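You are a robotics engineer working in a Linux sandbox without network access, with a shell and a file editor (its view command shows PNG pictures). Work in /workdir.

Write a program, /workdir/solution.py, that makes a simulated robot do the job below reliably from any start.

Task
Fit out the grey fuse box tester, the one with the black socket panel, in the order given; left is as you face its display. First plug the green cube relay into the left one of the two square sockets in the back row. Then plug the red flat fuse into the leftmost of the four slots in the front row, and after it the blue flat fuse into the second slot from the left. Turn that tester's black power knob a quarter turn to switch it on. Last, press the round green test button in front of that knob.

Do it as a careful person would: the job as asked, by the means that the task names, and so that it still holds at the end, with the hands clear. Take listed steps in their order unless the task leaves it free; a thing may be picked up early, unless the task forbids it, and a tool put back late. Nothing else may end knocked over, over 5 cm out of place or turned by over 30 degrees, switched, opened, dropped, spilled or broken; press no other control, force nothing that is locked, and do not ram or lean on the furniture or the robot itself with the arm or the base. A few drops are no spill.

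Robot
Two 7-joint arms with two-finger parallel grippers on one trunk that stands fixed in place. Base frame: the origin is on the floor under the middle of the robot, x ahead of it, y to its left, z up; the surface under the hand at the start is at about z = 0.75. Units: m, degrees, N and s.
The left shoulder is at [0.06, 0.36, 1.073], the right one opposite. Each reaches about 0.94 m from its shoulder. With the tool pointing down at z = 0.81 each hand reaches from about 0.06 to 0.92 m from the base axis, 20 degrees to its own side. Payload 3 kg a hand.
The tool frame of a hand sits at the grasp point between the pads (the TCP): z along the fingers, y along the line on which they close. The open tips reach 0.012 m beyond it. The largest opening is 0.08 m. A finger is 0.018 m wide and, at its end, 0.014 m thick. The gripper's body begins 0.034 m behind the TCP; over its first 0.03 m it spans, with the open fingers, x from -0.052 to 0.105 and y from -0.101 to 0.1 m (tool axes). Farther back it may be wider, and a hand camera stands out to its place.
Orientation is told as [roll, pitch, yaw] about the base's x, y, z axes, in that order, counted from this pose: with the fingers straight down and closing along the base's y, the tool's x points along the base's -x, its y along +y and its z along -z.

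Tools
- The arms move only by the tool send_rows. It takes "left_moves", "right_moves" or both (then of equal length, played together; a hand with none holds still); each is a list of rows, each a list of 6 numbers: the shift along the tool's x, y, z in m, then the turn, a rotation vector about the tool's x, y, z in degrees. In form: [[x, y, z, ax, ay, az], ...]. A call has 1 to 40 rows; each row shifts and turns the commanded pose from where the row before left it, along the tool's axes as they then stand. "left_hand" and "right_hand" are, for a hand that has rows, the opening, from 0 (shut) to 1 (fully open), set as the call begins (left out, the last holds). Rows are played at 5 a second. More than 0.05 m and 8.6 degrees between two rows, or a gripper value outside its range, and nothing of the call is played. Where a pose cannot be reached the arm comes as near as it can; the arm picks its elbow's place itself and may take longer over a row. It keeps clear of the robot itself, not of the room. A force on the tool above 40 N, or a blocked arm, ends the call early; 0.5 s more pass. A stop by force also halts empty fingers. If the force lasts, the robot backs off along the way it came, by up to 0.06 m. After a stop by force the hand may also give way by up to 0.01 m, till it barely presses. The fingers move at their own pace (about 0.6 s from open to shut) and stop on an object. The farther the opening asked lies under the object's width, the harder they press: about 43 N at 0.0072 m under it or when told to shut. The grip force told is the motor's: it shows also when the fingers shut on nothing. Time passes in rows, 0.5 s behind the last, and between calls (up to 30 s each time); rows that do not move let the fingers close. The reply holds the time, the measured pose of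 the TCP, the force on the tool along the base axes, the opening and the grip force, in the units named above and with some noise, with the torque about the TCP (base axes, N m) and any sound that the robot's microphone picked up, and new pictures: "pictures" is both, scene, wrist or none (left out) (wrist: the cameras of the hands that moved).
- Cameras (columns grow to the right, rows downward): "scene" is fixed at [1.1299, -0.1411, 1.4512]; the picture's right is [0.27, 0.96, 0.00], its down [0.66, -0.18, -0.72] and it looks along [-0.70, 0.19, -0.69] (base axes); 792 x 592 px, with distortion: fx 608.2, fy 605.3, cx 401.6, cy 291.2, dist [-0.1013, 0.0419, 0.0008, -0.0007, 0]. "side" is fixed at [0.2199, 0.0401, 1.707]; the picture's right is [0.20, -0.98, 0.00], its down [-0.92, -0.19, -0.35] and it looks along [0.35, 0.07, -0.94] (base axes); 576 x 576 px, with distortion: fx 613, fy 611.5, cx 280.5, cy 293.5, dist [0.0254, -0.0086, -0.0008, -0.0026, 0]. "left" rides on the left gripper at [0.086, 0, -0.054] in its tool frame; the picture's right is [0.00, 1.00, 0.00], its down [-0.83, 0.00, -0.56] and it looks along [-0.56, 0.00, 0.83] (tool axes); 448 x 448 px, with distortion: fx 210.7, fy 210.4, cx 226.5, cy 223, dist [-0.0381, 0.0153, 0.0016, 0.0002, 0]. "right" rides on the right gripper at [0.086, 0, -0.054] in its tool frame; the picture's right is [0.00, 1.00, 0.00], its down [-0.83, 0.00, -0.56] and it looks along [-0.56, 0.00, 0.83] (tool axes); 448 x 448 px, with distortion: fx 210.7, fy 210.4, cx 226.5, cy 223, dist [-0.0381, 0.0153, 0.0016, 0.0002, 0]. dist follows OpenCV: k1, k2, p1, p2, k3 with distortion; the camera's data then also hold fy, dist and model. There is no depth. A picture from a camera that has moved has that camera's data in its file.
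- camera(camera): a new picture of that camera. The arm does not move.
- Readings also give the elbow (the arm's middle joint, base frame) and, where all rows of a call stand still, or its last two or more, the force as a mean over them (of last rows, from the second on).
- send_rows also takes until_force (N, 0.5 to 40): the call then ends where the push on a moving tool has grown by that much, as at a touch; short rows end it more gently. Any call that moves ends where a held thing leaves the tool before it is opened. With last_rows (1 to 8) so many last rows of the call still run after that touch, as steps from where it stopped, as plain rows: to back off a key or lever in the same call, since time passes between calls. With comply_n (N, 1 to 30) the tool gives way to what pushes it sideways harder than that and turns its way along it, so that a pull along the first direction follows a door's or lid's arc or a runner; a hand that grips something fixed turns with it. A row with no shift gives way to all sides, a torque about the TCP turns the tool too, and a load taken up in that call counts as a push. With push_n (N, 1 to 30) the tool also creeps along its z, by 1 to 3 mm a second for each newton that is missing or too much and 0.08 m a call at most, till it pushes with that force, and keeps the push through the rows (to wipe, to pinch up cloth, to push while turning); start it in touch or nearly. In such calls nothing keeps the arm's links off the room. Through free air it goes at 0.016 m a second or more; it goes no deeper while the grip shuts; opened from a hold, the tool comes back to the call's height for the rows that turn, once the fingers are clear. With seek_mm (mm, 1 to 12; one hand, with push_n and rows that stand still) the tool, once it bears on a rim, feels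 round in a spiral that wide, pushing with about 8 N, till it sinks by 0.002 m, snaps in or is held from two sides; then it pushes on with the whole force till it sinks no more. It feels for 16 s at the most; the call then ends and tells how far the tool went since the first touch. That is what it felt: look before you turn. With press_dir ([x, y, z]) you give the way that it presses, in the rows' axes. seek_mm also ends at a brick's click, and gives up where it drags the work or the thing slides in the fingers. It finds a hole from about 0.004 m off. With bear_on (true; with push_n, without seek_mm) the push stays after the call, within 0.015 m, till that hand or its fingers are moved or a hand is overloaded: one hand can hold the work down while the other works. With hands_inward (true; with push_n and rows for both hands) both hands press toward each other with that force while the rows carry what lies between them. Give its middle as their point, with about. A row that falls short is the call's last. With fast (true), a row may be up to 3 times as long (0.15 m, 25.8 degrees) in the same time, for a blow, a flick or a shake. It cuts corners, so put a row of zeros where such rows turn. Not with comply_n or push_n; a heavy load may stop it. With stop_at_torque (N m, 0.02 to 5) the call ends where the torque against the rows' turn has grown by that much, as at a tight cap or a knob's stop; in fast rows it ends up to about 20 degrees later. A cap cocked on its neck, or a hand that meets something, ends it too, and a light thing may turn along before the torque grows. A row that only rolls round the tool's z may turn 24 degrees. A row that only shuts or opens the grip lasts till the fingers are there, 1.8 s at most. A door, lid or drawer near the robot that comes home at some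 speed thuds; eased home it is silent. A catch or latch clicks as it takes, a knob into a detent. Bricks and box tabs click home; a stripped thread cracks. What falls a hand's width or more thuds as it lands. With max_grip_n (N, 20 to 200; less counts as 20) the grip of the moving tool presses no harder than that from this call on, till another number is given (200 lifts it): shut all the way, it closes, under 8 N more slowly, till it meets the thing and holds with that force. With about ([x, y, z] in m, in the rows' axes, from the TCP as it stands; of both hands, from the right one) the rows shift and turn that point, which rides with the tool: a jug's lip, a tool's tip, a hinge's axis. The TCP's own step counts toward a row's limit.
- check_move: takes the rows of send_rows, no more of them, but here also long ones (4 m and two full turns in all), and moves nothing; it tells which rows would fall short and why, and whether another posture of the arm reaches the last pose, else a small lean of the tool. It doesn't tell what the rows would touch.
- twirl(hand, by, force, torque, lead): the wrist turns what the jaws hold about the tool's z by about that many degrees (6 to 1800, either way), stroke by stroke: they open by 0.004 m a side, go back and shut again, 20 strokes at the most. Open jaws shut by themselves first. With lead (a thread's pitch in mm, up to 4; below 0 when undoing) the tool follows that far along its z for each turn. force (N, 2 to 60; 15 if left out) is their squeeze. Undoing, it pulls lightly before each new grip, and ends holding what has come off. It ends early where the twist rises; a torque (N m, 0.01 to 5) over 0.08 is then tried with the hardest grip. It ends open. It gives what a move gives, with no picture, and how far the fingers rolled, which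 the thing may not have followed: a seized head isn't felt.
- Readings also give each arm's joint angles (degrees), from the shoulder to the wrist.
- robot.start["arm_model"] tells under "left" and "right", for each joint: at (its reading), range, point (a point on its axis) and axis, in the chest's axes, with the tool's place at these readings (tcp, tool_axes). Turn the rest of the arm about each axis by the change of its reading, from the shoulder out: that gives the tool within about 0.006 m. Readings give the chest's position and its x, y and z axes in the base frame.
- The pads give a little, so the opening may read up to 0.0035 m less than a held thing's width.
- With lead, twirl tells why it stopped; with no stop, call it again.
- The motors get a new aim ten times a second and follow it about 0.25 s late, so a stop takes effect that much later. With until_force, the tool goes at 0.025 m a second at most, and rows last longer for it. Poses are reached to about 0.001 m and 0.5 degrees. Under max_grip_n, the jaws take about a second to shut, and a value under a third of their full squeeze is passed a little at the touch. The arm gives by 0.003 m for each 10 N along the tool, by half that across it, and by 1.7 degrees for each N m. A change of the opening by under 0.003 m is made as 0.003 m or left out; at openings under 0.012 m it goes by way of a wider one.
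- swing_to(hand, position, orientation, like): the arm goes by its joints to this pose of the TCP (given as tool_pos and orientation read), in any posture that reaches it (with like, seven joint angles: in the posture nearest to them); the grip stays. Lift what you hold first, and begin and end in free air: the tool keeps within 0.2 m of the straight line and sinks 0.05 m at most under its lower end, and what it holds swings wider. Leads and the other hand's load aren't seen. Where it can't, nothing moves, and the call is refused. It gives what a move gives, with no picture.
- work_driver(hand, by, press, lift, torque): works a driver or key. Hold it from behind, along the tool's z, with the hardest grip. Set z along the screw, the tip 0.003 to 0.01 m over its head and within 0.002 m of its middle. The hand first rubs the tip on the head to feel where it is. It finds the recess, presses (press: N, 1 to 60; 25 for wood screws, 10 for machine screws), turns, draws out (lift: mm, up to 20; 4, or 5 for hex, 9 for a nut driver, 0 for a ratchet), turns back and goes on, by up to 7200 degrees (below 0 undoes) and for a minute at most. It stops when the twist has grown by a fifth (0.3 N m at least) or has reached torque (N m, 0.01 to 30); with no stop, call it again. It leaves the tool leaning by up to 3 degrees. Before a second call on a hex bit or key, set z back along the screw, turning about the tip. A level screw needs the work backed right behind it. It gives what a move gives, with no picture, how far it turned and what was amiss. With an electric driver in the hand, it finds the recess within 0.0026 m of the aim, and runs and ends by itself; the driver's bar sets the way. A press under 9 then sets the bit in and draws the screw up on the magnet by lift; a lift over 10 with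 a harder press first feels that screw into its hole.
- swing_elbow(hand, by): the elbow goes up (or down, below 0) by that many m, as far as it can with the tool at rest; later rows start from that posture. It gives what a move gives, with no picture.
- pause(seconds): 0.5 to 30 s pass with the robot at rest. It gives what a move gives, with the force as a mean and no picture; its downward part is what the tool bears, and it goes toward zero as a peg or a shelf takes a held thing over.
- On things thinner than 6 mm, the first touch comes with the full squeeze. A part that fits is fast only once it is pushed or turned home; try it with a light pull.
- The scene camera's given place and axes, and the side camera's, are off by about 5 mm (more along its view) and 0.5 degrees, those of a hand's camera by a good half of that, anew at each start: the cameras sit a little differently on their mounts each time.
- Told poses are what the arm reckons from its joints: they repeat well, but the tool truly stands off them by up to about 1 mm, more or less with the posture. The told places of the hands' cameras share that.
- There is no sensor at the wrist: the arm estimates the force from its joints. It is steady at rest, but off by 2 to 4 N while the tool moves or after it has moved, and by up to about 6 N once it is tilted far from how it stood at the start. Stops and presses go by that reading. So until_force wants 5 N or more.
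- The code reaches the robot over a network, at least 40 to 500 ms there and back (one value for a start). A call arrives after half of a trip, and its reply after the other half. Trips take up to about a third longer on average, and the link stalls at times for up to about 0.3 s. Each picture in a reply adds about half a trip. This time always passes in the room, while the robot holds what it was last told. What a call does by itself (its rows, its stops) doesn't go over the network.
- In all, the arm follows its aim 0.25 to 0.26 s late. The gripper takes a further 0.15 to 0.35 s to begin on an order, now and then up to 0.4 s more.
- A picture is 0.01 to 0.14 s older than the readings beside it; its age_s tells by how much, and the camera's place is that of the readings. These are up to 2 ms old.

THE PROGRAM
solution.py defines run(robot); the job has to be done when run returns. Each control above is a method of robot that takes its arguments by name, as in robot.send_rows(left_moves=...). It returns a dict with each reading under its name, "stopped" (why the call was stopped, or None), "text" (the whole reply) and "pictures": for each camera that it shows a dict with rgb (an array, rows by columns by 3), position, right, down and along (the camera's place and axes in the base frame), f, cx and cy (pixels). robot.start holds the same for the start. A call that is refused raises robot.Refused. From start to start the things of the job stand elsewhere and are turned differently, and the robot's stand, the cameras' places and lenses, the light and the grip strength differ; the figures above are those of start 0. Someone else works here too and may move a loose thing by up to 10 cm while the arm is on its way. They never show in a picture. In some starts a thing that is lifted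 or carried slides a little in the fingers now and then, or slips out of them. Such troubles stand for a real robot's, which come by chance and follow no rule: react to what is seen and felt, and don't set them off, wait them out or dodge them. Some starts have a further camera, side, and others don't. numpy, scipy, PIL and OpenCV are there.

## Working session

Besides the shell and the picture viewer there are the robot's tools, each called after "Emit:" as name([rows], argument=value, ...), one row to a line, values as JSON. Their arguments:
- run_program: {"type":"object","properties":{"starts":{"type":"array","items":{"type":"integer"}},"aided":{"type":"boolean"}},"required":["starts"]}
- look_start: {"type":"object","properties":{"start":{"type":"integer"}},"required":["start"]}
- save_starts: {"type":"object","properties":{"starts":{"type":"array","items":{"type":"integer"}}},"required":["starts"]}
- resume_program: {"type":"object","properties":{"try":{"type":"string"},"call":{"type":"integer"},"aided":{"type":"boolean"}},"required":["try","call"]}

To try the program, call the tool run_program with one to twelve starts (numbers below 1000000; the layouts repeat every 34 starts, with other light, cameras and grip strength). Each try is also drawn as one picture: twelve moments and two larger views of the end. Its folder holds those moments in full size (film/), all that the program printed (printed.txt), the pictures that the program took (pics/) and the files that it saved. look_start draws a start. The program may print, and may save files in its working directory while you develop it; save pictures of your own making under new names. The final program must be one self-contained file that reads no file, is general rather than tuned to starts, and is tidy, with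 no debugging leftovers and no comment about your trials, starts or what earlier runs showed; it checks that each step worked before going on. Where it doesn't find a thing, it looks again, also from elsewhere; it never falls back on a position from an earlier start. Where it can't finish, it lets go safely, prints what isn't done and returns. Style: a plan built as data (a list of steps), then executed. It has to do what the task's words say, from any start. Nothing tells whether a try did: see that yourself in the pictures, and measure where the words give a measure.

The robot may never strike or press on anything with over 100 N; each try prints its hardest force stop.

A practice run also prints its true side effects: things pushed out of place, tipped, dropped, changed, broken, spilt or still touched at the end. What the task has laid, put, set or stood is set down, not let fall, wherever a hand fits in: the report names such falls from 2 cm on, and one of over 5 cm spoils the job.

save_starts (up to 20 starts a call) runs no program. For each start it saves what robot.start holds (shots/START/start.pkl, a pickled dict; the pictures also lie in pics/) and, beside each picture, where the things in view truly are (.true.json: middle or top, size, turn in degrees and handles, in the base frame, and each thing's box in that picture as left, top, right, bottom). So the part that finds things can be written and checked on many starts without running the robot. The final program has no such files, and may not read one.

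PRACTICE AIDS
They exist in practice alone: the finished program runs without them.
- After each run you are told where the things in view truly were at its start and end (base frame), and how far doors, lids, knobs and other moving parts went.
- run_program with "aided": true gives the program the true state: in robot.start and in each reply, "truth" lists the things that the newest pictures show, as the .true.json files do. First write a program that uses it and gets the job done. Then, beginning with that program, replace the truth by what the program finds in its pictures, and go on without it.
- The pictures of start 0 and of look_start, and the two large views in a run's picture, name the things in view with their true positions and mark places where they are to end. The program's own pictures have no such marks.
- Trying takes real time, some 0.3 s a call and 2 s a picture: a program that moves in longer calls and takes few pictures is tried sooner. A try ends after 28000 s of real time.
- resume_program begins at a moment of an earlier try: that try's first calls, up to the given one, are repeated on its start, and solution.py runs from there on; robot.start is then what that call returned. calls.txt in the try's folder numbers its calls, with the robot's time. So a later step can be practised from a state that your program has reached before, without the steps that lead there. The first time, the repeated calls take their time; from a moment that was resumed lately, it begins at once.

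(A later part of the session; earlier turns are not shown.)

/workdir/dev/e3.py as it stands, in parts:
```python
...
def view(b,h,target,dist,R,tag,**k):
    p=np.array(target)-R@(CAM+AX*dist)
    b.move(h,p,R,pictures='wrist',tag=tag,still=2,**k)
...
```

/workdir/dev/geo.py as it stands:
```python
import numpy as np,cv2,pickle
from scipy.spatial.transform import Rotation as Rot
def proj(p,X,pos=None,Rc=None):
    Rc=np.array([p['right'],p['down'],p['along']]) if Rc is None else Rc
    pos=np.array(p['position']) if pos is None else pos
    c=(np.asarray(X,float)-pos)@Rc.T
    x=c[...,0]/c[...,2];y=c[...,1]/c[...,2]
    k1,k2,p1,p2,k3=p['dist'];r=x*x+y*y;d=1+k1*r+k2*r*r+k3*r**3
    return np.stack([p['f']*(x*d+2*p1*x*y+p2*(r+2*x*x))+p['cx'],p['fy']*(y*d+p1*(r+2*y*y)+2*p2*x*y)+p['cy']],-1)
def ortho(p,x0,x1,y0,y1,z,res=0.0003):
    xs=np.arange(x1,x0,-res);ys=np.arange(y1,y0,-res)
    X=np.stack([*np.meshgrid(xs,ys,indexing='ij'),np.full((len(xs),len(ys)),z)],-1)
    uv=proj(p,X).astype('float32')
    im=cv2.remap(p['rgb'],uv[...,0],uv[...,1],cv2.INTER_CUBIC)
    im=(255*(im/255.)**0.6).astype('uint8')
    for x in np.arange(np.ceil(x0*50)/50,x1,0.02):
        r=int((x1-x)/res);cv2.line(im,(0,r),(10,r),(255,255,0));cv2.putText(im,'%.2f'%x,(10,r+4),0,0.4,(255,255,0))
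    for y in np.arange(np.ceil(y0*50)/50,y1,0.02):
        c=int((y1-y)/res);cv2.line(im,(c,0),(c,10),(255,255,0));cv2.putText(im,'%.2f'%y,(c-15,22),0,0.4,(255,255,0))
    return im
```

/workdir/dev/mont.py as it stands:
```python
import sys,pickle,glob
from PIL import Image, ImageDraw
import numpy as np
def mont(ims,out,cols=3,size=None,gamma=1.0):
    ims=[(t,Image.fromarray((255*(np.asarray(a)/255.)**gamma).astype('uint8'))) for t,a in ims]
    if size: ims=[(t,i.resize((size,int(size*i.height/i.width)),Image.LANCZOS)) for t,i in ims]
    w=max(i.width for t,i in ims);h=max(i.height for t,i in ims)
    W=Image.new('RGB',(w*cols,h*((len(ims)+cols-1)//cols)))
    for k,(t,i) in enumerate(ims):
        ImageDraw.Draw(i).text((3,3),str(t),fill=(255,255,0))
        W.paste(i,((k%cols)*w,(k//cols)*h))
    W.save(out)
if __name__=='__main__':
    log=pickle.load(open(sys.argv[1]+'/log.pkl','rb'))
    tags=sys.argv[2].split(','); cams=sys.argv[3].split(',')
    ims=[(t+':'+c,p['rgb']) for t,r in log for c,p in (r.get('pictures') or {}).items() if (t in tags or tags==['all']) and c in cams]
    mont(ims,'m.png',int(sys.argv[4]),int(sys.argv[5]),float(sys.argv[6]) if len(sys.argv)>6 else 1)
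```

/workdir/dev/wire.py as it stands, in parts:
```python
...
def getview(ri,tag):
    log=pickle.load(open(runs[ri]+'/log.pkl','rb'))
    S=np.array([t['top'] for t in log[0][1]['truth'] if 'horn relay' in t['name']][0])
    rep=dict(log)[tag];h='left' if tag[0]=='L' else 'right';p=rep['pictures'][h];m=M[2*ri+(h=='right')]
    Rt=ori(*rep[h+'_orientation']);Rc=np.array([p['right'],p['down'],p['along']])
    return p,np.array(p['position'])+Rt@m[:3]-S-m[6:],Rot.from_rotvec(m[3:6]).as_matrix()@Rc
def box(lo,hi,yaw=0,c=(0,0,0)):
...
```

View /workdir/m.png

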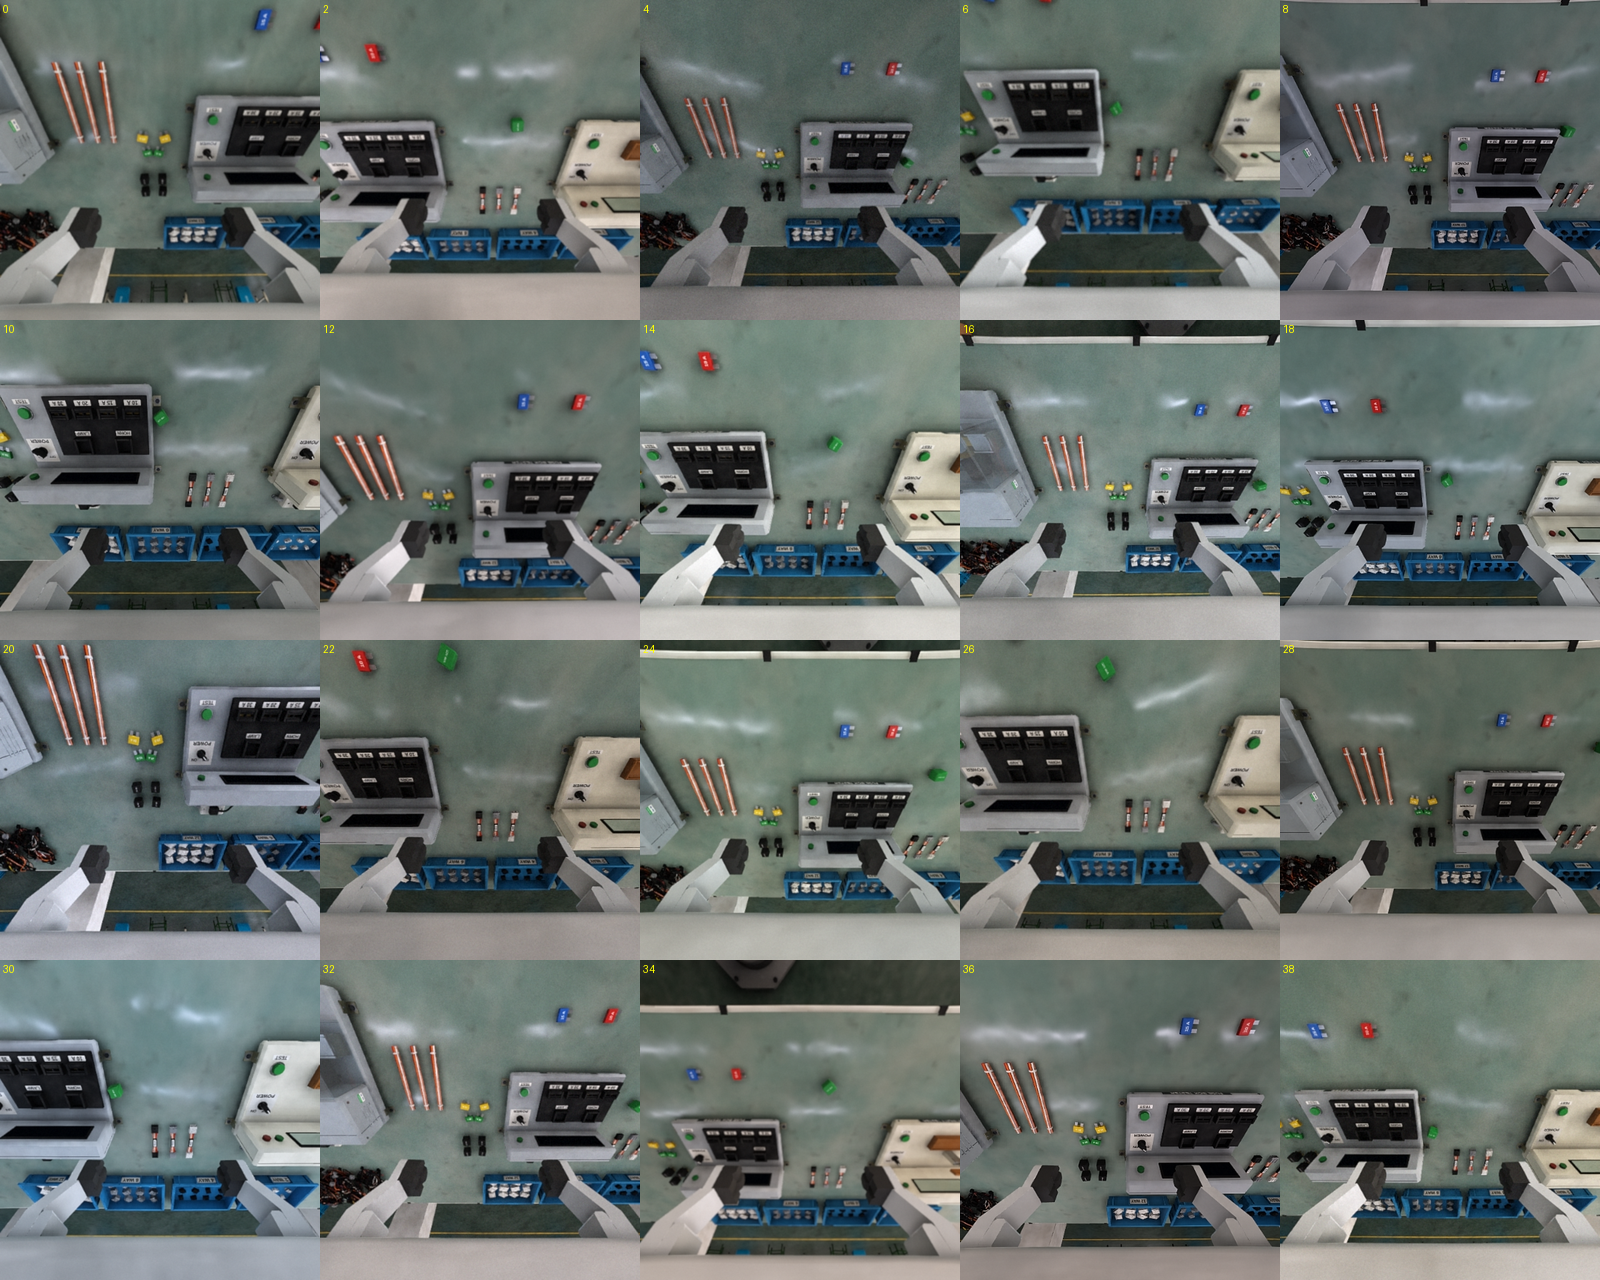

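```bash
mkdir -p /workdir/src; cd /workdir; cat > src/a_head.py <<'E'
"""Fit out the fuse box tester: relay, red fuse, blue fuse, power knob, test button.

Lengths are in metres and angles in degrees. The tester's frame has its origin on the black panel in
the middle of the left relay socket, x toward the display, y to the left and z up. A part's frame has
its origin in the middle of the plastic body, with the pins along -z. Poses are 4 x 4 matrices.
"""
import itertools
import math
from dataclasses import dataclass

import cv2
import numpy as np
from scipy.ndimage import gaussian_filter, map_coordinates
from scipy.optimize import least_squares
from scipy.spatial.transform import Rotation


@dataclass(frozen=True)
class Part:
    name: str
    colour: str
    half: tuple      # half sizes of the plastic body
    pins: float      # length of the pins under the body
    fits: tuple      # turns about z in which it fits its socket
    socket: tuple    # x, y in the tester's frame
    hand: str        # the hand on whose side it lies


RELAY = Part("green relay", "green", (0.014, 0.014, 0.014), 0.008, (0, 90, 180, 270), (0.0, 0.0), "left")
RED_FUSE = Part("red fuse", "red", (0.0045, 0.0145, 0.011), 0.012, (0, 180), (-0.077, 0.028), "right")
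BLUE_FUSE = Part("blue fuse", "blue", (0.0045, 0.0145, 0.011), 0.012, (0, 180), (-0.077, -0.027), "right")
PARTS = (RELAY, RED_FUSE, BLUE_FUSE)

# The tester, in its own frame. Boxes are (x0, x1, y0, y1, top).
TABLE_Z = -0.04
DECK = (-0.137, 0.14, -0.268, 0.065, -0.01)
PANEL = (-0.114, 0.027, -0.173, 0.058, 0.0)
TOWER = (0.072, 0.14, -0.268, 0.065, 0.09)
COLLAR_Z = 0.014
COLLARS = ([(-0.088, -0.066, 0.007 - 0.055 * i, 0.049 - 0.055 * i, COLLAR_Z) for i in range(4)]
           + [(-0.0205, 0.0205, y - 0.0205, y + 0.0205, COLLAR_Z) for y in (0.0, -0.1)])
LABELS = [(-0.098, 0.028 - 0.055 * i) for i in range(4)] + [(-0.0305, 0.0), (-0.0305, -0.1)]
LABEL_HALF = (0.0058, 0.0183)
LABEL_Z = 0.0005
KNOB = (0.018, -0.225)
KNOB_TOP = 0.016
BUTTON = (-0.077, -0.225)
BUTTON_TOP = 0.001
E
cat > src/b_geom.py <<'E'


# ---------------------------------------------------------------- geometry

TOOL_DOWN = np.diag([-1.0, 1.0, -1.0, 1.0])
CORNERS = np.array(list(itertools.product((-1.0, 1.0), repeat=3)))


def rigid(shift=(0, 0, 0), turn=(0, 0, 0)):
    """The pose with this origin and this rotation vector."""
    pose = np.eye(4)
    pose[:3, :3] = Rotation.from_rotvec(np.array(turn, float), degrees=True).as_matrix()
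    pose[:3, 3] = shift
    return pose


def yawed(angle):
    return rigid(turn=(0, 0, angle))


def tool(place, yaw=0.0, tilt=0.0):
    """A tool pose: fingers down, tilted (over 0 lifts the camera side), then turned about the vertical."""
    return rigid(place) @ yawed(yaw) @ rigid(turn=(0, tilt, 0)) @ TOOL_DOWN


def raised(pose, height):
    return rigid((0, 0, height)) @ pose


def apply(pose, points):
    return np.asarray(points, float) @ pose[:3, :3].T + pose[:3, 3]


def inv(pose):
    return np.linalg.inv(pose)


def difference(a, b):
    """Shift and rotation vector from pose a to pose b, in a's axes."""
    d = inv(a) @ b
    return np.r_[d[:3, 3], Rotation.from_matrix(d[:3, :3]).as_rotvec(degrees=True)]


def distance(a, b):
    return float(np.linalg.norm(a[:3, 3] - b[:3, 3]))


def angle_between(a, b):
    return float(np.linalg.norm(difference(a, b)[3:]))
E
cat > src/c_view.py <<'E'


# ---------------------------------------------------------------- pictures

class View:
    """A picture with its camera. A hand camera's place is corrected by the mount found for it."""

    def __init__(self, picture, mount=None):
        self.rgb = np.asarray(picture["rgb"], np.float32)
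        self.grey = gaussian_filter(self.rgb.mean(axis=2), 0.5)
        self.told = np.eye(4)
        self.told[:3] = np.array([picture[k] for k in ("right", "down", "along", "position")]).T
        self.pose = self.told if mount is None else self.told @ mount
        self.focal = np.array([picture["f"], picture.get("fy", picture["f"])])
        self.centre = np.array([picture["cx"], picture["cy"]])
        self.dist = np.array(picture.get("dist", np.zeros(5)), float)

    def project(self, points, pose=None):
        """Pixels of base-frame points; those outside the lens's field get a far-off pixel."""
        local = apply(inv(self.pose if pose is None else pose), points)
        x, y = (local[..., i] / np.maximum(local[..., 2], 1e-4) for i in (0, 1))
        k1, k2, p1, p2, k3 = self.dist
        r = x * x + y * y
        radial = 1 + r * (k1 + r * (k2 + r * k3))
        bent = np.stack([x * radial + 2 * p1 * x * y + p2 * (r + 2 * x * x),
                         y * radial + 2 * p2 * x * y + p1 * (r + 2 * y * y)], axis=-1)
        return np.where((r < 3)[..., None], bent * self.focal + self.centre, -1e3)

    def unproject(self, pixels):
        """Where the rays through these pixels meet the camera's plane z = 1."""
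        flat = (np.asarray(pixels, float).reshape(-1, 1, 2) - self.centre) / self.focal
        return cv2.undistortPoints(flat, np.eye(3), self.dist).reshape(-1, 2)

    def on_level(self, pixel, z):
        ray = self.pose[:3, :3] @ np.r_[self.unproject(pixel)[0], 1.0]
        return self.pose[:3, 3] + ray * (z - self.pose[2, 3]) / min(ray[2], -1e-3)

    def inside(self, pixels, margin=2):
        return ((pixels >= margin) & (pixels <= np.array(self.grey.shape[::-1]) - 1 - margin)).all(axis=-1)

    def sample(self, image, points):
        pixels = self.project(points).astype(np.float32)
        return cv2.remap(image, pixels[..., 0], pixels[..., 1], cv2.INTER_LINEAR)


def spot_tester(view, z):
    """Best match of the black panel and its white labels on the level z: (score, tester pose)."""
    cell, half = 0.003, 230
    steps = cell * np.arange(-half, half + 1)
    middle = np.array([0.65, 0.0, z])
    grid = np.stack([*np.meshgrid(steps, steps, indexing="ij"), np.zeros((len(steps),) * 2)], axis=-1)
    level = np.sqrt(view.sample(view.grey, grid + middle))
    xs, ys = np.arange(PANEL[0] - 0.009, PANEL[1], cell), np.arange(PANEL[2] - 0.015, PANEL[3], cell)
    x, y = np.meshgrid(xs, ys, indexing="ij")
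    pattern = 0.6 * ((x < PANEL[0]) | (y < PANEL[2]))
    for lx, ly in LABELS:
        pattern[(abs(x - lx) < LABEL_HALF[0]) & (abs(y - ly) < LABEL_HALF[1])] = 1.0
    pattern = gaussian_filter(pattern, 0.8).astype(np.float32)

    def match(yaw):
        turned = cv2.warpAffine(level, cv2.getRotationMatrix2D((half, half), -yaw, 1), level.shape)
        _, score, _, (col, row) = cv2.minMaxLoc(cv2.matchTemplate(turned, pattern, cv2.TM_CCOEFF_NORMED))
        return score, yaw, rigid(middle) @ yawed(yaw) @ rigid((steps[row] - xs[0], steps[col] - ys[0], 0))

    _, rough, _ = max((match(yaw) for yaw in range(-60, 61, 5)), key=lambda m: m[0])
    score, _, pose = max((match(rough + d) for d in range(-3, 4)), key=lambda m: m[0])
    return score, pose


def label_rims():
    """Points on the labels' rims and the outward directions there, in the tester's frame."""
    rim = [((s, t), (s, 0, 0)) for s in (-1, 1) for t in np.linspace(-0.8, 0.8, 7)]
    rim += [((t, s), (0, s, 0)) for s in (-1, 1) for t in (-0.4, 0, 0.4)]
    points = [(*(np.multiply(at, LABEL_HALF) + label), LABEL_Z) for label in LABELS for at, _ in rim]
    return np.array(points), np.array([out for _ in LABELS for _, out in rim], float)


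RIM_POINTS, RIM_OUT = label_rims()


def find_rims(view, camera, tester, reach):
    """The white-to-black steps within reach pixels of the expected rims: (pixels, normals, found)."""
    def pixels(points):
        return view.project(apply(tester, points), camera)

    start = pixels(RIM_POINTS)
    normal = (pixels(RIM_POINTS + 1e-3 * np.cross(RIM_OUT, (0, 0, 1))) - start)[:, ::-1] * (1, -1)
    normal *= np.sign(((pixels(RIM_POINTS + 1e-3 * RIM_OUT) - start) * normal).sum(axis=1))[:, None]
    normal /= np.maximum(np.linalg.norm(normal, axis=1), 1e-9)[:, None]
    steps = np.arange(-reach, reach + 0.01, 0.25)
    line = start[:, None] + steps[None, :, None] * normal[:, None]
    profile = map_coordinates(view.grey, [line[..., 1], line[..., 0]], order=3, mode="nearest")
    fall = profile[:, :-2] - profile[:, 2:]
    peak = fall.argmax(axis=1)
    found = (peak > 0) & (peak < fall.shape[1] - 1) & view.inside(start, 5)
    found &= fall.max(axis=1) > max(6.0, 0.4 * np.percentile(fall.max(axis=1), 80))
    peak = np.clip(peak, 1, fall.shape[1] - 2)
    a, b, c = (fall[np.arange(len(peak)), peak + d] for d in (-1, 0, 1))
    offset = steps[peak + 1] + 0.125 * (a - c) / np.minimum(a - 2 * b + c, -1e-6)
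    return start + offset[:, None] * normal, normal, found


def fit_labels(views, mount, tester, mount_doubt, tester_doubt, reaches):
    """Adjust a hand camera's mount and the tester's pose till the labels' rims match the views.

    The doubts are (metres, degrees). Returns the mount, the tester and the share of rim points matched.
    """
    doubt = np.r_[np.repeat(mount_doubt, 3), np.repeat(tester_doubt, (3, 1)), 0.0003]

    def poses(x):
        d = x * doubt
        return mount @ rigid(d[:3], d[3:6]), tester @ rigid(d[6:9], (0, 0, d[9]))

    def misses(x, rims):
        m, t = poses(x)
        points = apply(t, RIM_POINTS + x[10] * doubt[10] * RIM_OUT)
        return np.concatenate([((v.project(points, v.told @ m) - at) * normal).sum(axis=1)[found]
                               for v, (at, normal, found) in zip(views, rims)])

    x = np.zeros(11)
    for reach in reaches:
        m, t = poses(x)
        rims = [find_rims(v, v.told @ m, t, reach) for v in views]
        x = least_squares(lambda x: np.r_[soften(misses(x, rims), reach / 4), 0.7 * x], x).x
    return (*poses(x), float((abs(misses(x, rims)) < 0.7).sum()) / (len(RIM_POINTS) * len(views)))


def soften(misses, scale):
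    """Residuals whose squares grow only slowly beyond scale, so that outliers count little."""
    return np.sign(misses) * scale * np.sqrt(np.log1p((misses / scale) ** 2))
E
cat > dev/t1.py <<'E'
import sys,pickle,json,time
exec(''.join(open('src/'+f).read() for f in('a_head.py','b_geom.py','c_view.py')))
np.set_printoptions(precision=1,suppress=True,linewidth=200)
for s in range(40):
    st=pickle.load(open(f'shots/{s}/start.pkl','rb'))
    S=[t['top'] for c in st['pictures'] for t in json.load(open(f'shots/{s}/pics/000_{c}.true.json'))['things'] if 'horn' in t['name']][0]
    out=[];t0=time.time()
    for c,p in st['pictures'].items():
        sc,T=spot_tester(View(p),0.79)
        out.append('%s %.2f %s'%(c[:2],sc,np.round(difference(rigid(S),T)[[0,1,5]]*[1000,1000,1]).astype(int)))
    print(s,' | '.join(out),'%.1f'%(time.time()-t0))
E
python3 dev/t1.py
```

```text
0 sc 1.00 [   0 -790  -61] | ri 1.00 [-44 476  52] | le 0.89 [-4 -1  1] | si 1.00 [685 194 -25] 0.8
1 sc 1.00 [ 296 -654  -27] | ri 1.00 [792 -84 -45] | le 1.00 [-92 836  43] | si 1.00 [ -44 -737  -63] 0.7
2 sc 1.00 [ 383 -272  -63] | ri 1.00 [ 65 640  50] | le 1.00 [-106  801   48] | si 1.00 [ -20 -690  -52] 0.7
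3 sc 1.00 [239 432  35] | ri 1.00 [202 512  61] | le 0.94 [ 17 832  40] | si 1.00 [700 -49 -47] 0.7
4 sc 1.00 [ 406 -373  -58] | ri 0.94 [-97 444  32] | le 0.89 [0 2 0] | si 1.00 [ 304 -684  -35] 0.7
5 sc 1.00 [ 368 -249  -63] | ri 1.00 [205 482  35] | le 1.00 [-165  750   49] | si 1.00 [ 597 -330  -37] 0.7
6 sc 1.00 [ 514 -367  -30] | ri 1.00 [ 13 440  52] | le 0.88 [0 0 0] | si 1.00 [ 653 -187  -57] 0.7
7 sc 1.00 [-121 -758  -63] | ri 1.00 [104 486  40] | le 1.00 [-201  761   50] | si 1.00 [ 211 -681  -48] 0.7
8 sc 1.00 [ 338 -304  -61] | ri 1.00 [197 611  33] | le 0.87 [-8  5 -1] | si 1.00 [ 254 -632  -32] 0.7
9 sc 1.00 [548 -80 -63] | ri 1.00 [-290  241   55] | le 0.88 [-5 -2  1] | si 1.00 [-254 -694  -63] 0.8
10 sc 1.00 [ 476 -295  -55] | ri 1.00 [ 83 505  50] | le 0.94 [-212  611   39] | si 1.00 [ 606 -266  -63] 0.7
11 sc 1.00 [-103 -792  -55] | ri 0.94 [-143  326   33] | le 0.94 [701  45  40] | si 1.00 [645 -48 -50] 0.6
12 sc 1.00 [ 366 -464  -38] | ri 1.00 [149 649  55] | le 1.00 [-222  777   54] | si 1.00 [  35 -632  -63] 0.7
13 sc 1.00 [351 -33 -28] | ri 1.00 [137 380  40] | le 0.90 [-2 -6  0] | si 1.00 [ 186 -687  -56] 0.8
14 sc 1.00 [396 370  37] | ri 1.00 [ 31 355  54] | le 1.00 [842 -80 -45] | si 1.00 [ 332 -551  -63] 0.7
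15 sc 1.00 [  27 -617  -53] | ri 0.94 [-132  219   35] | le 0.94 [830  83 -35] | si 1.00 [  -5 -775  -58] 0.7
16 sc 1.00 [554 338 -18] | ri 1.00 [ 34 439  32] | le 0.89 [-2 -6  0] | si 1.00 [-245 -822  -63] 0.7
17 sc 1.00 [ 132 -537  -63] | ri 1.00 [257 517  60] | le 1.00 [-55 794  48] | si 1.00 [434 549   9] 0.7
18 sc 1.00 [ 416 -243  -63] | ri 1.00 [ 76 524  45] | le 1.00 [789 -46 -40] | si 1.00 [ 448 -262  -57] 0.7
19 sc 1.00 [ 222 -688  -48] | ri 1.00 [173 497  40] | le 1.00 [840 -43 -42] | si 1.00 [ 663 -293  -50] 0.7
20 sc 1.00 [ 391 -254  -46] | ri 0.94 [-107  272   37] | le 1.00 [872 107 -30] | si 1.00 [ 105 -788  -60] 0.6
21 sc 1.00 [ 377 -314  -58] | ri 1.00 [-60 195  55] | le 0.89 [0 6 1] | si 1.00 [ 139 -738  -58] 0.6
22 sc 1.00 [-109 -796  -63] | ri 1.00 [307 456  57] | le 0.94 [844 -78 -45] | si 1.00 [ 192 -689  -50] 0.6
23 sc 1.00 [ 339 -298  -63] | ri 1.00 [ 44 563  55] | le 1.00 [195 845  33] | si 1.00 [  54 -666  -60] 0.7
24 sc 1.00 [ 355 -407  -63] | ri 1.00 [-90 491  49] | le 1.00 [-85 878  45] | si 1.00 [618 200 -28] 0.7
25 sc 1.00 [  58 -732  -63] | ri 1.00 [170 558  52] | le 1.00 [-124  739   58] | si 1.00 [ 357 -394  -51] 0.5
26 sc 1.00 [512 227  44] | ri 1.00 [ 844 -136  -45] | le 1.00 [ 372 -628  -63] | si 1.00 [589 268  -1] 0.5
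27 sc 1.00 [  -6 -614  -63] | ri 1.00 [-93 502  55] | le 0.88 [4 8 0] | si 1.00 [ -55 -782  -57] 0.5
28 sc 1.00 [579 294  13] | ri 0.94 [-183  355   32] | le 0.94 [-291  688   53] | si 1.00 [ 615 -256  -58] 0.5
29 sc 1.00 [511 308  17] | ri 1.00 [ -3 545  52] | le 0.77 [0 5 1] | si 1.00 [ -69 -746  -63] 0.6
30 sc 1.00 [ 516 -447  -45] | ri 1.00 [111 498  50] | le 1.00 [-133  815   52] | si 1.00 [  67 -694  -48] 0.5
31 sc 1.00 [ 174 -448  -58] | ri 1.00 [115 528  52] | le 1.00 [-201  753   57] | si 1.00 [ 649 -430  -63] 0.5
32 sc 1.00 [ 108 -741  -63] | ri 1.00 [110 520  48] | le 1.00 [887  32 -38] | si 1.00 [642 128  -5] 0.6
33 sc 1.00 [-115 -615  -63] | ri 1.00 [233 568  57] | le 1.00 [846  48 -40] | si 1.00 [  86 -653  -63] 0.5
34 sc 1.00 [ 421 -539  -58] | ri 1.00 [ 58 519  42] | le 0.87 [ 0  1 -1] | si 1.00 [ 407 -218  -63] 0.5
35 sc 1.00 [ 343 -335  -63] | ri 1.00 [-151  310   34] | le 0.89 [ 1 -1  0] | si 1.00 [ 476 -503  -63] 0.6
36 sc 1.00 [ 380 -468  -58] | ri 1.00 [239 534  33] | le 0.87 [1 1 1] | si 1.00 [  16 -849  -51] 0.6
37 sc 1.00 [ 430 -311  -41] | ri 1.00 [ 58 672  47] | le 1.00 [-23 806  40] | si 1.00 [-197 -730  -63] 0.6
38 sc 1.00 [ 393 -279  -58] | ri 1.00 [-20 322  60] | le 1.00 [-146  798   48] | si 1.00 [625 277  -7] 0.6
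39 sc 1.00 [ 360 -298  -62] | ri 1.00 [176 523  37] | le 1.00 [ 407 -590  -63] | si 1.00 [ 616 -349  -52] 0.5
```

```bash
cd /workdir; python3 - <<'E'
s=open('src/c_view.py').read()
s=s.replace("""    level = np.sqrt(view.sample(view.grey, grid + middle))
""","""    level = np.sqrt(view.sample(view.grey, grid + middle))
""").replace("""        turned = cv2.warpAffine(level, cv2.getRotationMatrix2D((half, half), -yaw, 1), level.shape)
""","""        turned = cv2.warpAffine(level, cv2.getRotationMatrix2D((half, half), -yaw, 1), level.shape) + grain
""").replace("""    pattern = gaussian_filter(pattern, 0.8).astype(np.float32)
""","""    pattern = gaussian_filter(pattern, 0.8).astype(np.float32)
    grain = np.random.default_rng(0).random(level.shape, np.float32)    # blank areas must match nothing
""")
open('src/c_view.py','w').write(s)
E
python3 dev/t1.py
```

```text
0 sc 0.75 [-7  8  1] | ri 0.79 [-2  0  0] | le 0.89 [-4 -1  1] | si 0.91 [ 1 -3  0] 0.7
1 sc 0.85 [-2  5  0] | ri 0.90 [-5 -1  0] | le 0.89 [ 0 -5  1] | si 0.89 [4 2 0] 0.6
2 sc 0.87 [ 1 10  1] | ri 0.91 [-3  0  0] | le 0.86 [-3  6  0] | si 0.90 [ 6 -6  0] 0.6
3 sc 0.84 [8 0 1] | ri 0.86 [ 0 -4  0] | le 0.87 [-3 -1  0] | si 0.89 [ 4  4 -1] 0.7
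4 sc 0.83 [-13   6   1] | ri 0.91 [ 3 -1  0] | le 0.88 [0 2 0] | si 0.81 [ 4 -5 -1] 0.7
5 sc 0.75 [-6  0  0] | ri 0.85 [-4  2 -1] | le 0.88 [-2  4  1] | si 0.89 [9 0 0] 0.7
6 sc 0.77 [ 8 -1 -1] | ri 0.89 [3 3 0] | le 0.88 [0 0 0] | si 0.91 [6 0 0] 0.6
7 sc 0.81 [14 -2  1] | ri 0.91 [ 0 -4  0] | le 0.87 [-1  9  1] | si 0.88 [ 7  1 -1] 0.7
8 sc 0.77 [-8  3  1] | ri 0.90 [ 4  5 -1] | le 0.86 [-8  5 -1] | si 0.89 [1 4 0] 0.6
9 sc 0.86 [-4 -1 -1] | ri 0.90 [-3 -6  0] | le 0.88 [-5 -2  1] | si 0.85 [ 2 -7 -1] 0.6
10 sc 0.82 [-1  1  0] | ri 0.90 [-1  1  1] | le 0.87 [2 1 0] | si 0.89 [2 1 0] 0.7
11 sc 0.88 [ 4 -7 -1] | ri 0.91 [-5 -2  0] | le 0.89 [ 1 -2  0] | si 0.91 [ 1 -1 -1] 0.7
12 sc 0.72 [-3 22  0] | ri 0.90 [-6  1  0] | le 0.89 [-3  2  1] | si 0.87 [ 0  0 -1] 0.6
13 sc 0.81 [ 0  7 -1] | ri 0.62 [4 3 0] | le 0.90 [-2 -6  0] | si 0.90 [ 3  1 -1] 0.7
14 sc 0.85 [-5  7 -1] | ri 0.67 [-3  2  0] | le 0.89 [ 3 -4  0] | si 0.90 [2 0 1] 0.6
15 sc 0.82 [-10  12   1] | ri 0.64 [ 1 -2 -1] | le 0.87 [-3 -1  0] | si 0.90 [-1  0  1] 0.7
16 sc 0.87 [-11  15   0] | ri 0.90 [-4 -7  1] | le 0.89 [-2 -6  0] | si 0.89 [-1 -1  1] 0.6
17 sc 0.84 [-6  8 -1] | ri 0.77 [-4 -1  0] | le 0.87 [ 1 -1  1] | si 0.89 [8 8 0] 0.7
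18 sc 0.82 [-4 -1  1] | ri 0.90 [ 0  1 -1] | le 0.86 [-1  2  1] | si 0.89 [4 0 0] 0.6
19 sc 0.83 [ 0 -1  0] | ri 0.88 [-1 -3  1] | le 0.88 [2 0 1] | si 0.90 [0 2 0] 0.6
20 sc 0.80 [ 4 -3 -1] | ri 0.75 [0 6 1] | le 0.89 [-1  0  0] | si 0.91 [ 3 -3  1] 0.7
21 sc 0.83 [-11   6  -1] | ri 0.53 [ 644 -438    0] | le 0.89 [0 6 1] | si 0.90 [ 2 -9  0] 0.8
22 sc 0.83 [ -8 -11  -1] | ri 0.49 [ 587 -161    1] | le 0.86 [-4  6  1] | si 0.92 [-3 -1  0] 0.7
23 sc 0.74 [-1 -5  1] | ri 0.89 [ 2  1 -1] | le 0.88 [2 1 0] | si 0.90 [5 4 1] 0.7
24 sc 0.83 [ 4 -5  0] | ri 0.90 [-2  1  0] | le 0.89 [1 1 0] | si 0.90 [-2  1  0] 0.7
25 sc 0.71 [ 4 -9 -1] | ri 0.92 [-4 -6  0] | le 0.88 [-1  3  0] | si 0.88 [0 3 1] 0.7
26 sc 0.87 [ 7 -5  1] | ri 0.72 [ 0 -3  0] | le 0.87 [-5  1  1] | si 0.90 [-6  3  0] 0.7
27 sc 0.87 [-10 -12  -1] | ri 0.90 [ 1 -1  0] | le 0.87 [4 8 0] | si 0.90 [-1 -3 -1] 0.7
28 sc 0.90 [ 5 -8  0] | ri 0.90 [-1 -2  0] | le 0.86 [-1 -2  0] | si 0.89 [-1 -2 -1] 0.6
29 sc 0.82 [6 1 0] | ri 0.90 [0 4 0] | le 0.77 [0 5 1] | si 0.90 [0 4 0] 0.6
30 sc 0.77 [-7  5  0] | ri 0.88 [-1 -4  0] | le 0.51 [-2  5  1] | si 0.90 [5 2 0] 0.6
31 sc 0.81 [ 0 -3  0] | ri 0.90 [ 2 -1 -1] | le 0.88 [-2  1  1] | si 0.90 [-2  4  1] 0.6
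32 sc 0.78 [-14   5   1] | ri 0.90 [-1 -1  0] | le 0.87 [-4 -1  0] | si 0.90 [ 3 -1 -1] 0.6
33 sc 0.81 [0 2 1] | ri 0.90 [0 7 0] | le 0.87 [-3 -1  1] | si 0.91 [-6  2  1] 0.6
34 sc 0.81 [-3 16 -1] | ri 0.90 [1 0 0] | le 0.87 [ 0  1 -1] | si 0.88 [-3 -5 -1] 0.6
35 sc 0.74 [ 0 -2  1] | ri 0.90 [-2  2  0] | le 0.89 [ 1 -1  0] | si 0.89 [-1  0 -1] 0.7
36 sc 0.74 [0 3 0] | ri 0.89 [ 2 -7 -1] | le 0.87 [1 1 1] | si 0.89 [-5  4  1] 0.7
37 sc 0.80 [2 6 1] | ri 0.91 [ 4  1 -1] | le 0.88 [2 0 1] | si 0.89 [3 5 0] 0.7
38 sc 0.72 [ 1  1 -1] | ri 0.62 [ 0 -1  0] | le 0.88 [-3 -1  0] | si 0.91 [0 5 0] 0.7
39 sc 0.83 [-13   2  -1] | ri 0.91 [0 0 0] | le 0.50 [350  80 -31] | si 0.91 [ 2  5 -1] 0.7
```

```bash
cd /workdir; python3 - <<'E'
import json,glob,numpy as np
rows=[]
for s in range(34):
    th=[t for f in glob.glob(f'shots/{s}/pics/*.true.json') for t in json.load(open(f))['things']]
    S=np.array([t['top'] for t in th if 'horn' in t['name']][0])
    r=[t for t in th if t['name']=='cube relay' and t['centre'][1]>S[1]][0]
    d=np.array(r['centre'])-S
    rows.append((round(d[1],3),round(d[0],3),r['yaw'],s,S[0],S[1]))
for r in sorted(rows): print(*r,end=' | ')
E
cat > dev/o1.py <<'E'
import sys;sys.path.insert(0,'dev')
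from geo import *
from mont import mont
log=pickle.load(open('runs/005_start10/log.pkl','rb'))
print([t for t,_ in log])
ims=[(t,r['pictures'][c]['rgb']) for t,r in log for c in (r.get('pictures') or {}) if t in('L0','L1','L2','L3','Lslot','K0','K1','F0') and c in('left','right')]
mont(ims,'m.png',4,400,0.8)
E
python3 dev/o1.py
```

```text
0.084 -0.298 -74.0 13 0.772 0.11 | 0.09 -0.359 -136.0 17 0.672 0.06 | 0.091 -0.125 -3.0 8 0.772 0.01 | 0.091 -0.062 126.0 10 0.672 0.01 | 0.093 -0.306 -110.0 15 0.722 0.06 | 0.094 -0.014 -166.0 30 0.672 0.06 | 0.096 -0.145 141.0 33 0.722 0.01 | 0.099 -0.258 28.0 25 0.672 0.11 | 0.105 -0.025 -177.0 1 0.772 0.06 | 0.106 0.013 -114.0 4 0.722 0.06 | 0.112 -0.034 29.0 6 0.722 0.11 | 0.115 -0.292 6.0 9 0.722 0.11 | 0.116 -0.314 54.0 20 0.672 0.11 | 0.119 -0.355 -156.0 19 0.722 0.06 | 0.127 -0.168 -133.0 11 0.772 0.01 | 0.127 -0.162 -86.0 24 0.772 0.01 | 0.127 -0.027 -70.0 16 0.772 0.11 | 0.136 -0.111 100.0 7 0.722 0.06 | 0.138 -0.273 -29.0 22 0.722 0.06 | 0.138 -0.21 31.0 26 0.722 0.11 | 0.138 -0.132 -53.0 31 0.722 0.11 | 0.138 -0.068 33.0 18 0.772 0.11 | 0.145 -0.209 5.0 28 0.672 0.01 | 0.149 -0.195 158.0 27 0.772 0.06 | 0.154 -0.202 -69.0 3 0.722 0.06 | 0.163 -0.026 -125.0 32 0.672 0.06 | 0.168 -0.275 146.0 23 0.672 0.01 | 0.18 -0.086 146.0 5 0.722 0.11 | 0.193 -0.058 -72.0 29 0.722 0.01 | 0.2 -0.209 68.0 21 0.672 0.11 | 0.214 -0.242 135.0 0 0.772 0.11 | 0.217 -0.219 87.0 12 0.722 0.01 | 0.244 -0.102 151.0 14 0.722 0.06 | 0.275 -0.122 -176.0 2 0.722 0.11 | ['start', 'send_rows', 'L0', 'L1', 'L2', 'L3', 'L4', 'L5', 'L6', 'Lslot', 'send_rows', 'R0', 'R1', 'R2', 'R3', 'R4', 'R5', 'R6', 'K0', 'K1', 'K2', 'K3', 'F0', 'F1', 'F2', 'F3']
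```

View /workdir/m.png

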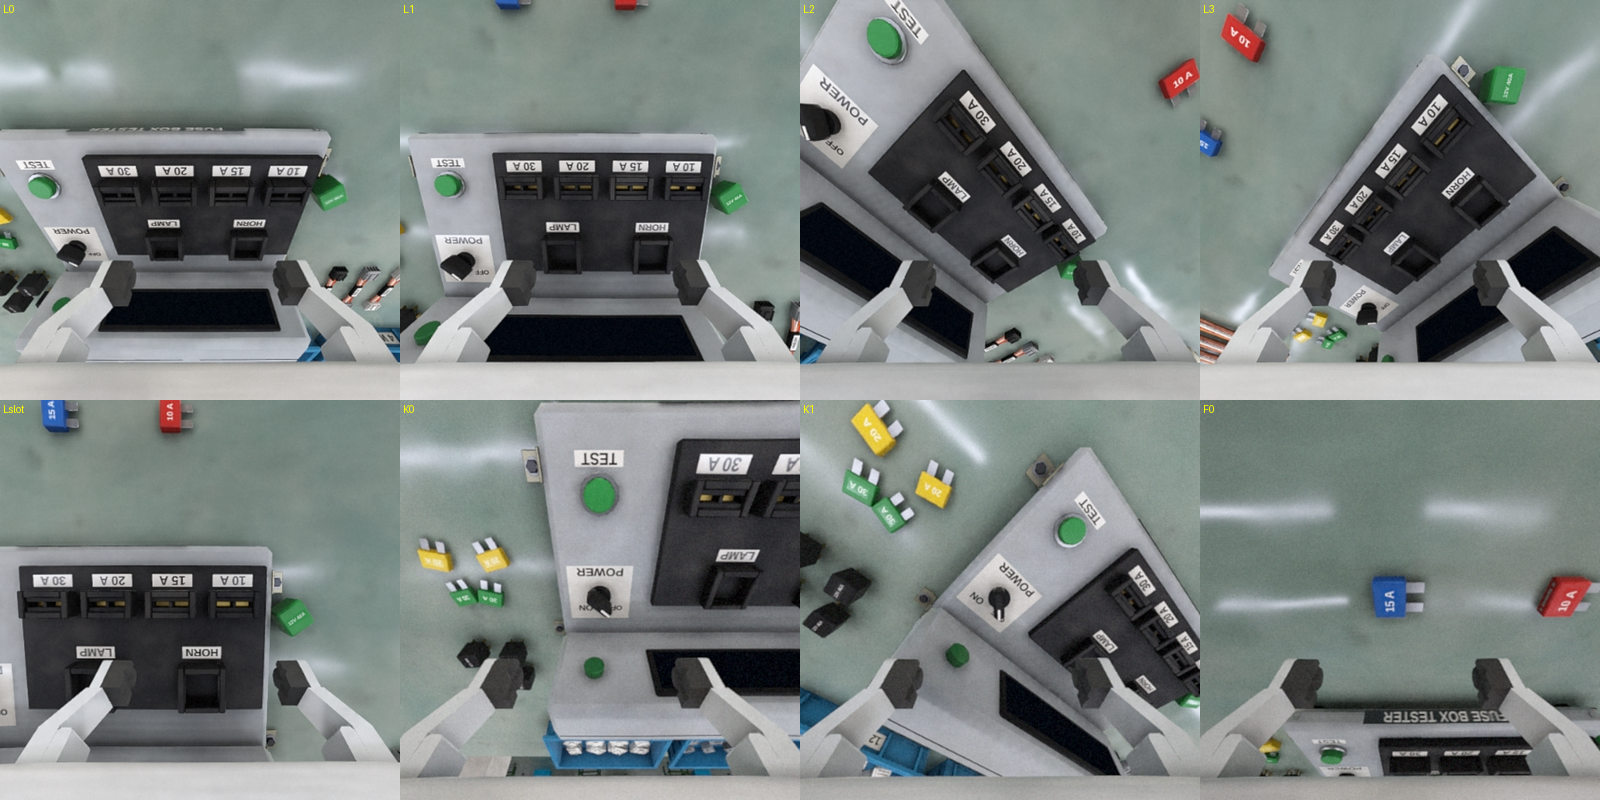

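```bash
cd /workdir; cat > dev/c2.py <<'E'
import pickle,json,numpy as np,cv2
np.set_printoptions(precision=2,suppress=True,linewidth=200)
def sc(a,c):
    a=a.astype(float);o=[i for i in range(3) if i!=c]
    return (a[...,c]-a[...,o].max(-1))/(a[...,c]+15)
D={}
for s in range(40):
    st=pickle.load(open(f'shots/{s}/start.pkl','rb'))
    for c in('left','right','scene'):
        a=cv2.GaussianBlur(st['pictures'][c]['rgb'],(0,0),0.7)
        th=json.load(open(f'shots/{s}/pics/000_{c}.true.json'))['things']
        for k in range(3): D.setdefault((c=='scene','bg',k),[]).append(np.percentile(sc(a[:280],k),90))
        if c!='scene': D.setdefault((0,'white',0),[]).append(a[425:445,150:300].reshape(-1,3).mean(0))
        S=[t['top'] for t in th if 'horn' in t['name']]
        if not S: continue
        S=np.array(S[0])
        for t in th:
            if 'box' not in t or 'centre' not in t: continue
            d=np.array(t['centre'])-S
            k=1 if t['name']=='cube relay' and d[1]>0 else 0 if 'pin fuse' in t['name'] and abs(d[1]+.027)<.01 else 2 if 'pin fuse' in t['name'] and abs(d[1]+.147)<.01 else -2 if 'wire b' in t['name'] else None
            if k is None: continue
            l,u,r,b=t['box'];p=a[u:b,l:r].reshape(-1,3)
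            if len(p)<50: continue
            v=sc(p,max(k,0));D.setdefault((c=='scene','part',k),[]).append(np.percentile(v,75 if k>=0 else 95))
            D.setdefault((c=='scene','rgb',k),[]).append(p[v>=np.percentile(v,75 if k>=0 else 95)].mean(0))
for k in sorted(D,key=str): print(k,np.percentile(D[k],[0,10,50,90,100],axis=0).tolist() if 0 else np.percentile(D[k],[0,10,50,90,100],axis=0).round(2).tolist() if k[1] in('bg','part') else np.percentile(D[k],[0,50,100],axis=0).round().tolist())
E
python3 dev/c2.py
```

```text
(0, 'white', 0) [[107.0, 109.0, 101.0], [163.0, 157.0, 151.0], [207.0, 201.0, 197.0]]
(False, 'bg', 0) [-0.09, -0.05, 0.0, 0.06, 0.17]
(False, 'bg', 1) [-0.01, 0.03, 0.07, 0.1, 0.11]
(False, 'bg', 2) [-0.21, -0.06, 0.02, 0.06, 0.09]
(False, 'part', -2) [0.29, 0.32, 0.37, 0.44, 0.51]
(False, 'part', 0) [-0.09, 0.5, 0.65, 0.7, 0.76]
(False, 'part', 1) [0.12, 0.41, 0.45, 0.5, 0.53]
(False, 'part', 2) [0.31, 0.35, 0.41, 0.45, 0.48]
(False, 'rgb', -2) [[114.0, 48.0, 23.0], [152.0, 78.0, 49.0], [171.0, 97.0, 72.0]]
(False, 'rgb', 0) [[68.0, 24.0, 22.0], [158.0, 37.0, 35.0], [227.0, 161.0, 170.0]]
(False, 'rgb', 1) [[12.0, 34.0, 16.0], [32.0, 100.0, 43.0], [46.0, 136.0, 64.0]]
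(False, 'rgb', 2) [[22.0, 49.0, 103.0], [39.0, 73.0, 143.0], [67.0, 114.0, 209.0]]
(True, 'bg', 0) [-0.08, -0.02, 0.03, 0.08, 0.08]
(True, 'bg', 1) [0.03, 0.05, 0.09, 0.12, 0.14]
(True, 'bg', 2) [-0.09, -0.04, 0.0, 0.07, 0.1]
(True, 'part', -2) [0.31, 0.34, 0.43, 0.57, 0.63]
(True, 'part', 0) [0.58, 0.59, 0.63, 0.67, 0.71]
(True, 'part', 1) [0.42, 0.44, 0.48, 0.52, 0.53]
(True, 'part', 2) [0.33, 0.37, 0.41, 0.44, 0.46]
(True, 'rgb', -2) [[75.0, 23.0, 10.0], [136.0, 64.0, 37.0], [186.0, 94.0, 57.0]]
(True, 'rgb', 0) [[129.0, 28.0, 24.0], [159.0, 36.0, 34.0], [217.0, 58.0, 56.0]]
(True, 'rgb', 1) [[15.0, 60.0, 22.0], [28.0, 102.0, 40.0], [53.0, 151.0, 73.0]]
(True, 'rgb', 2) [[25.0, 53.0, 104.0], [34.0, 68.0, 138.0], [55.0, 100.0, 198.0]]
```

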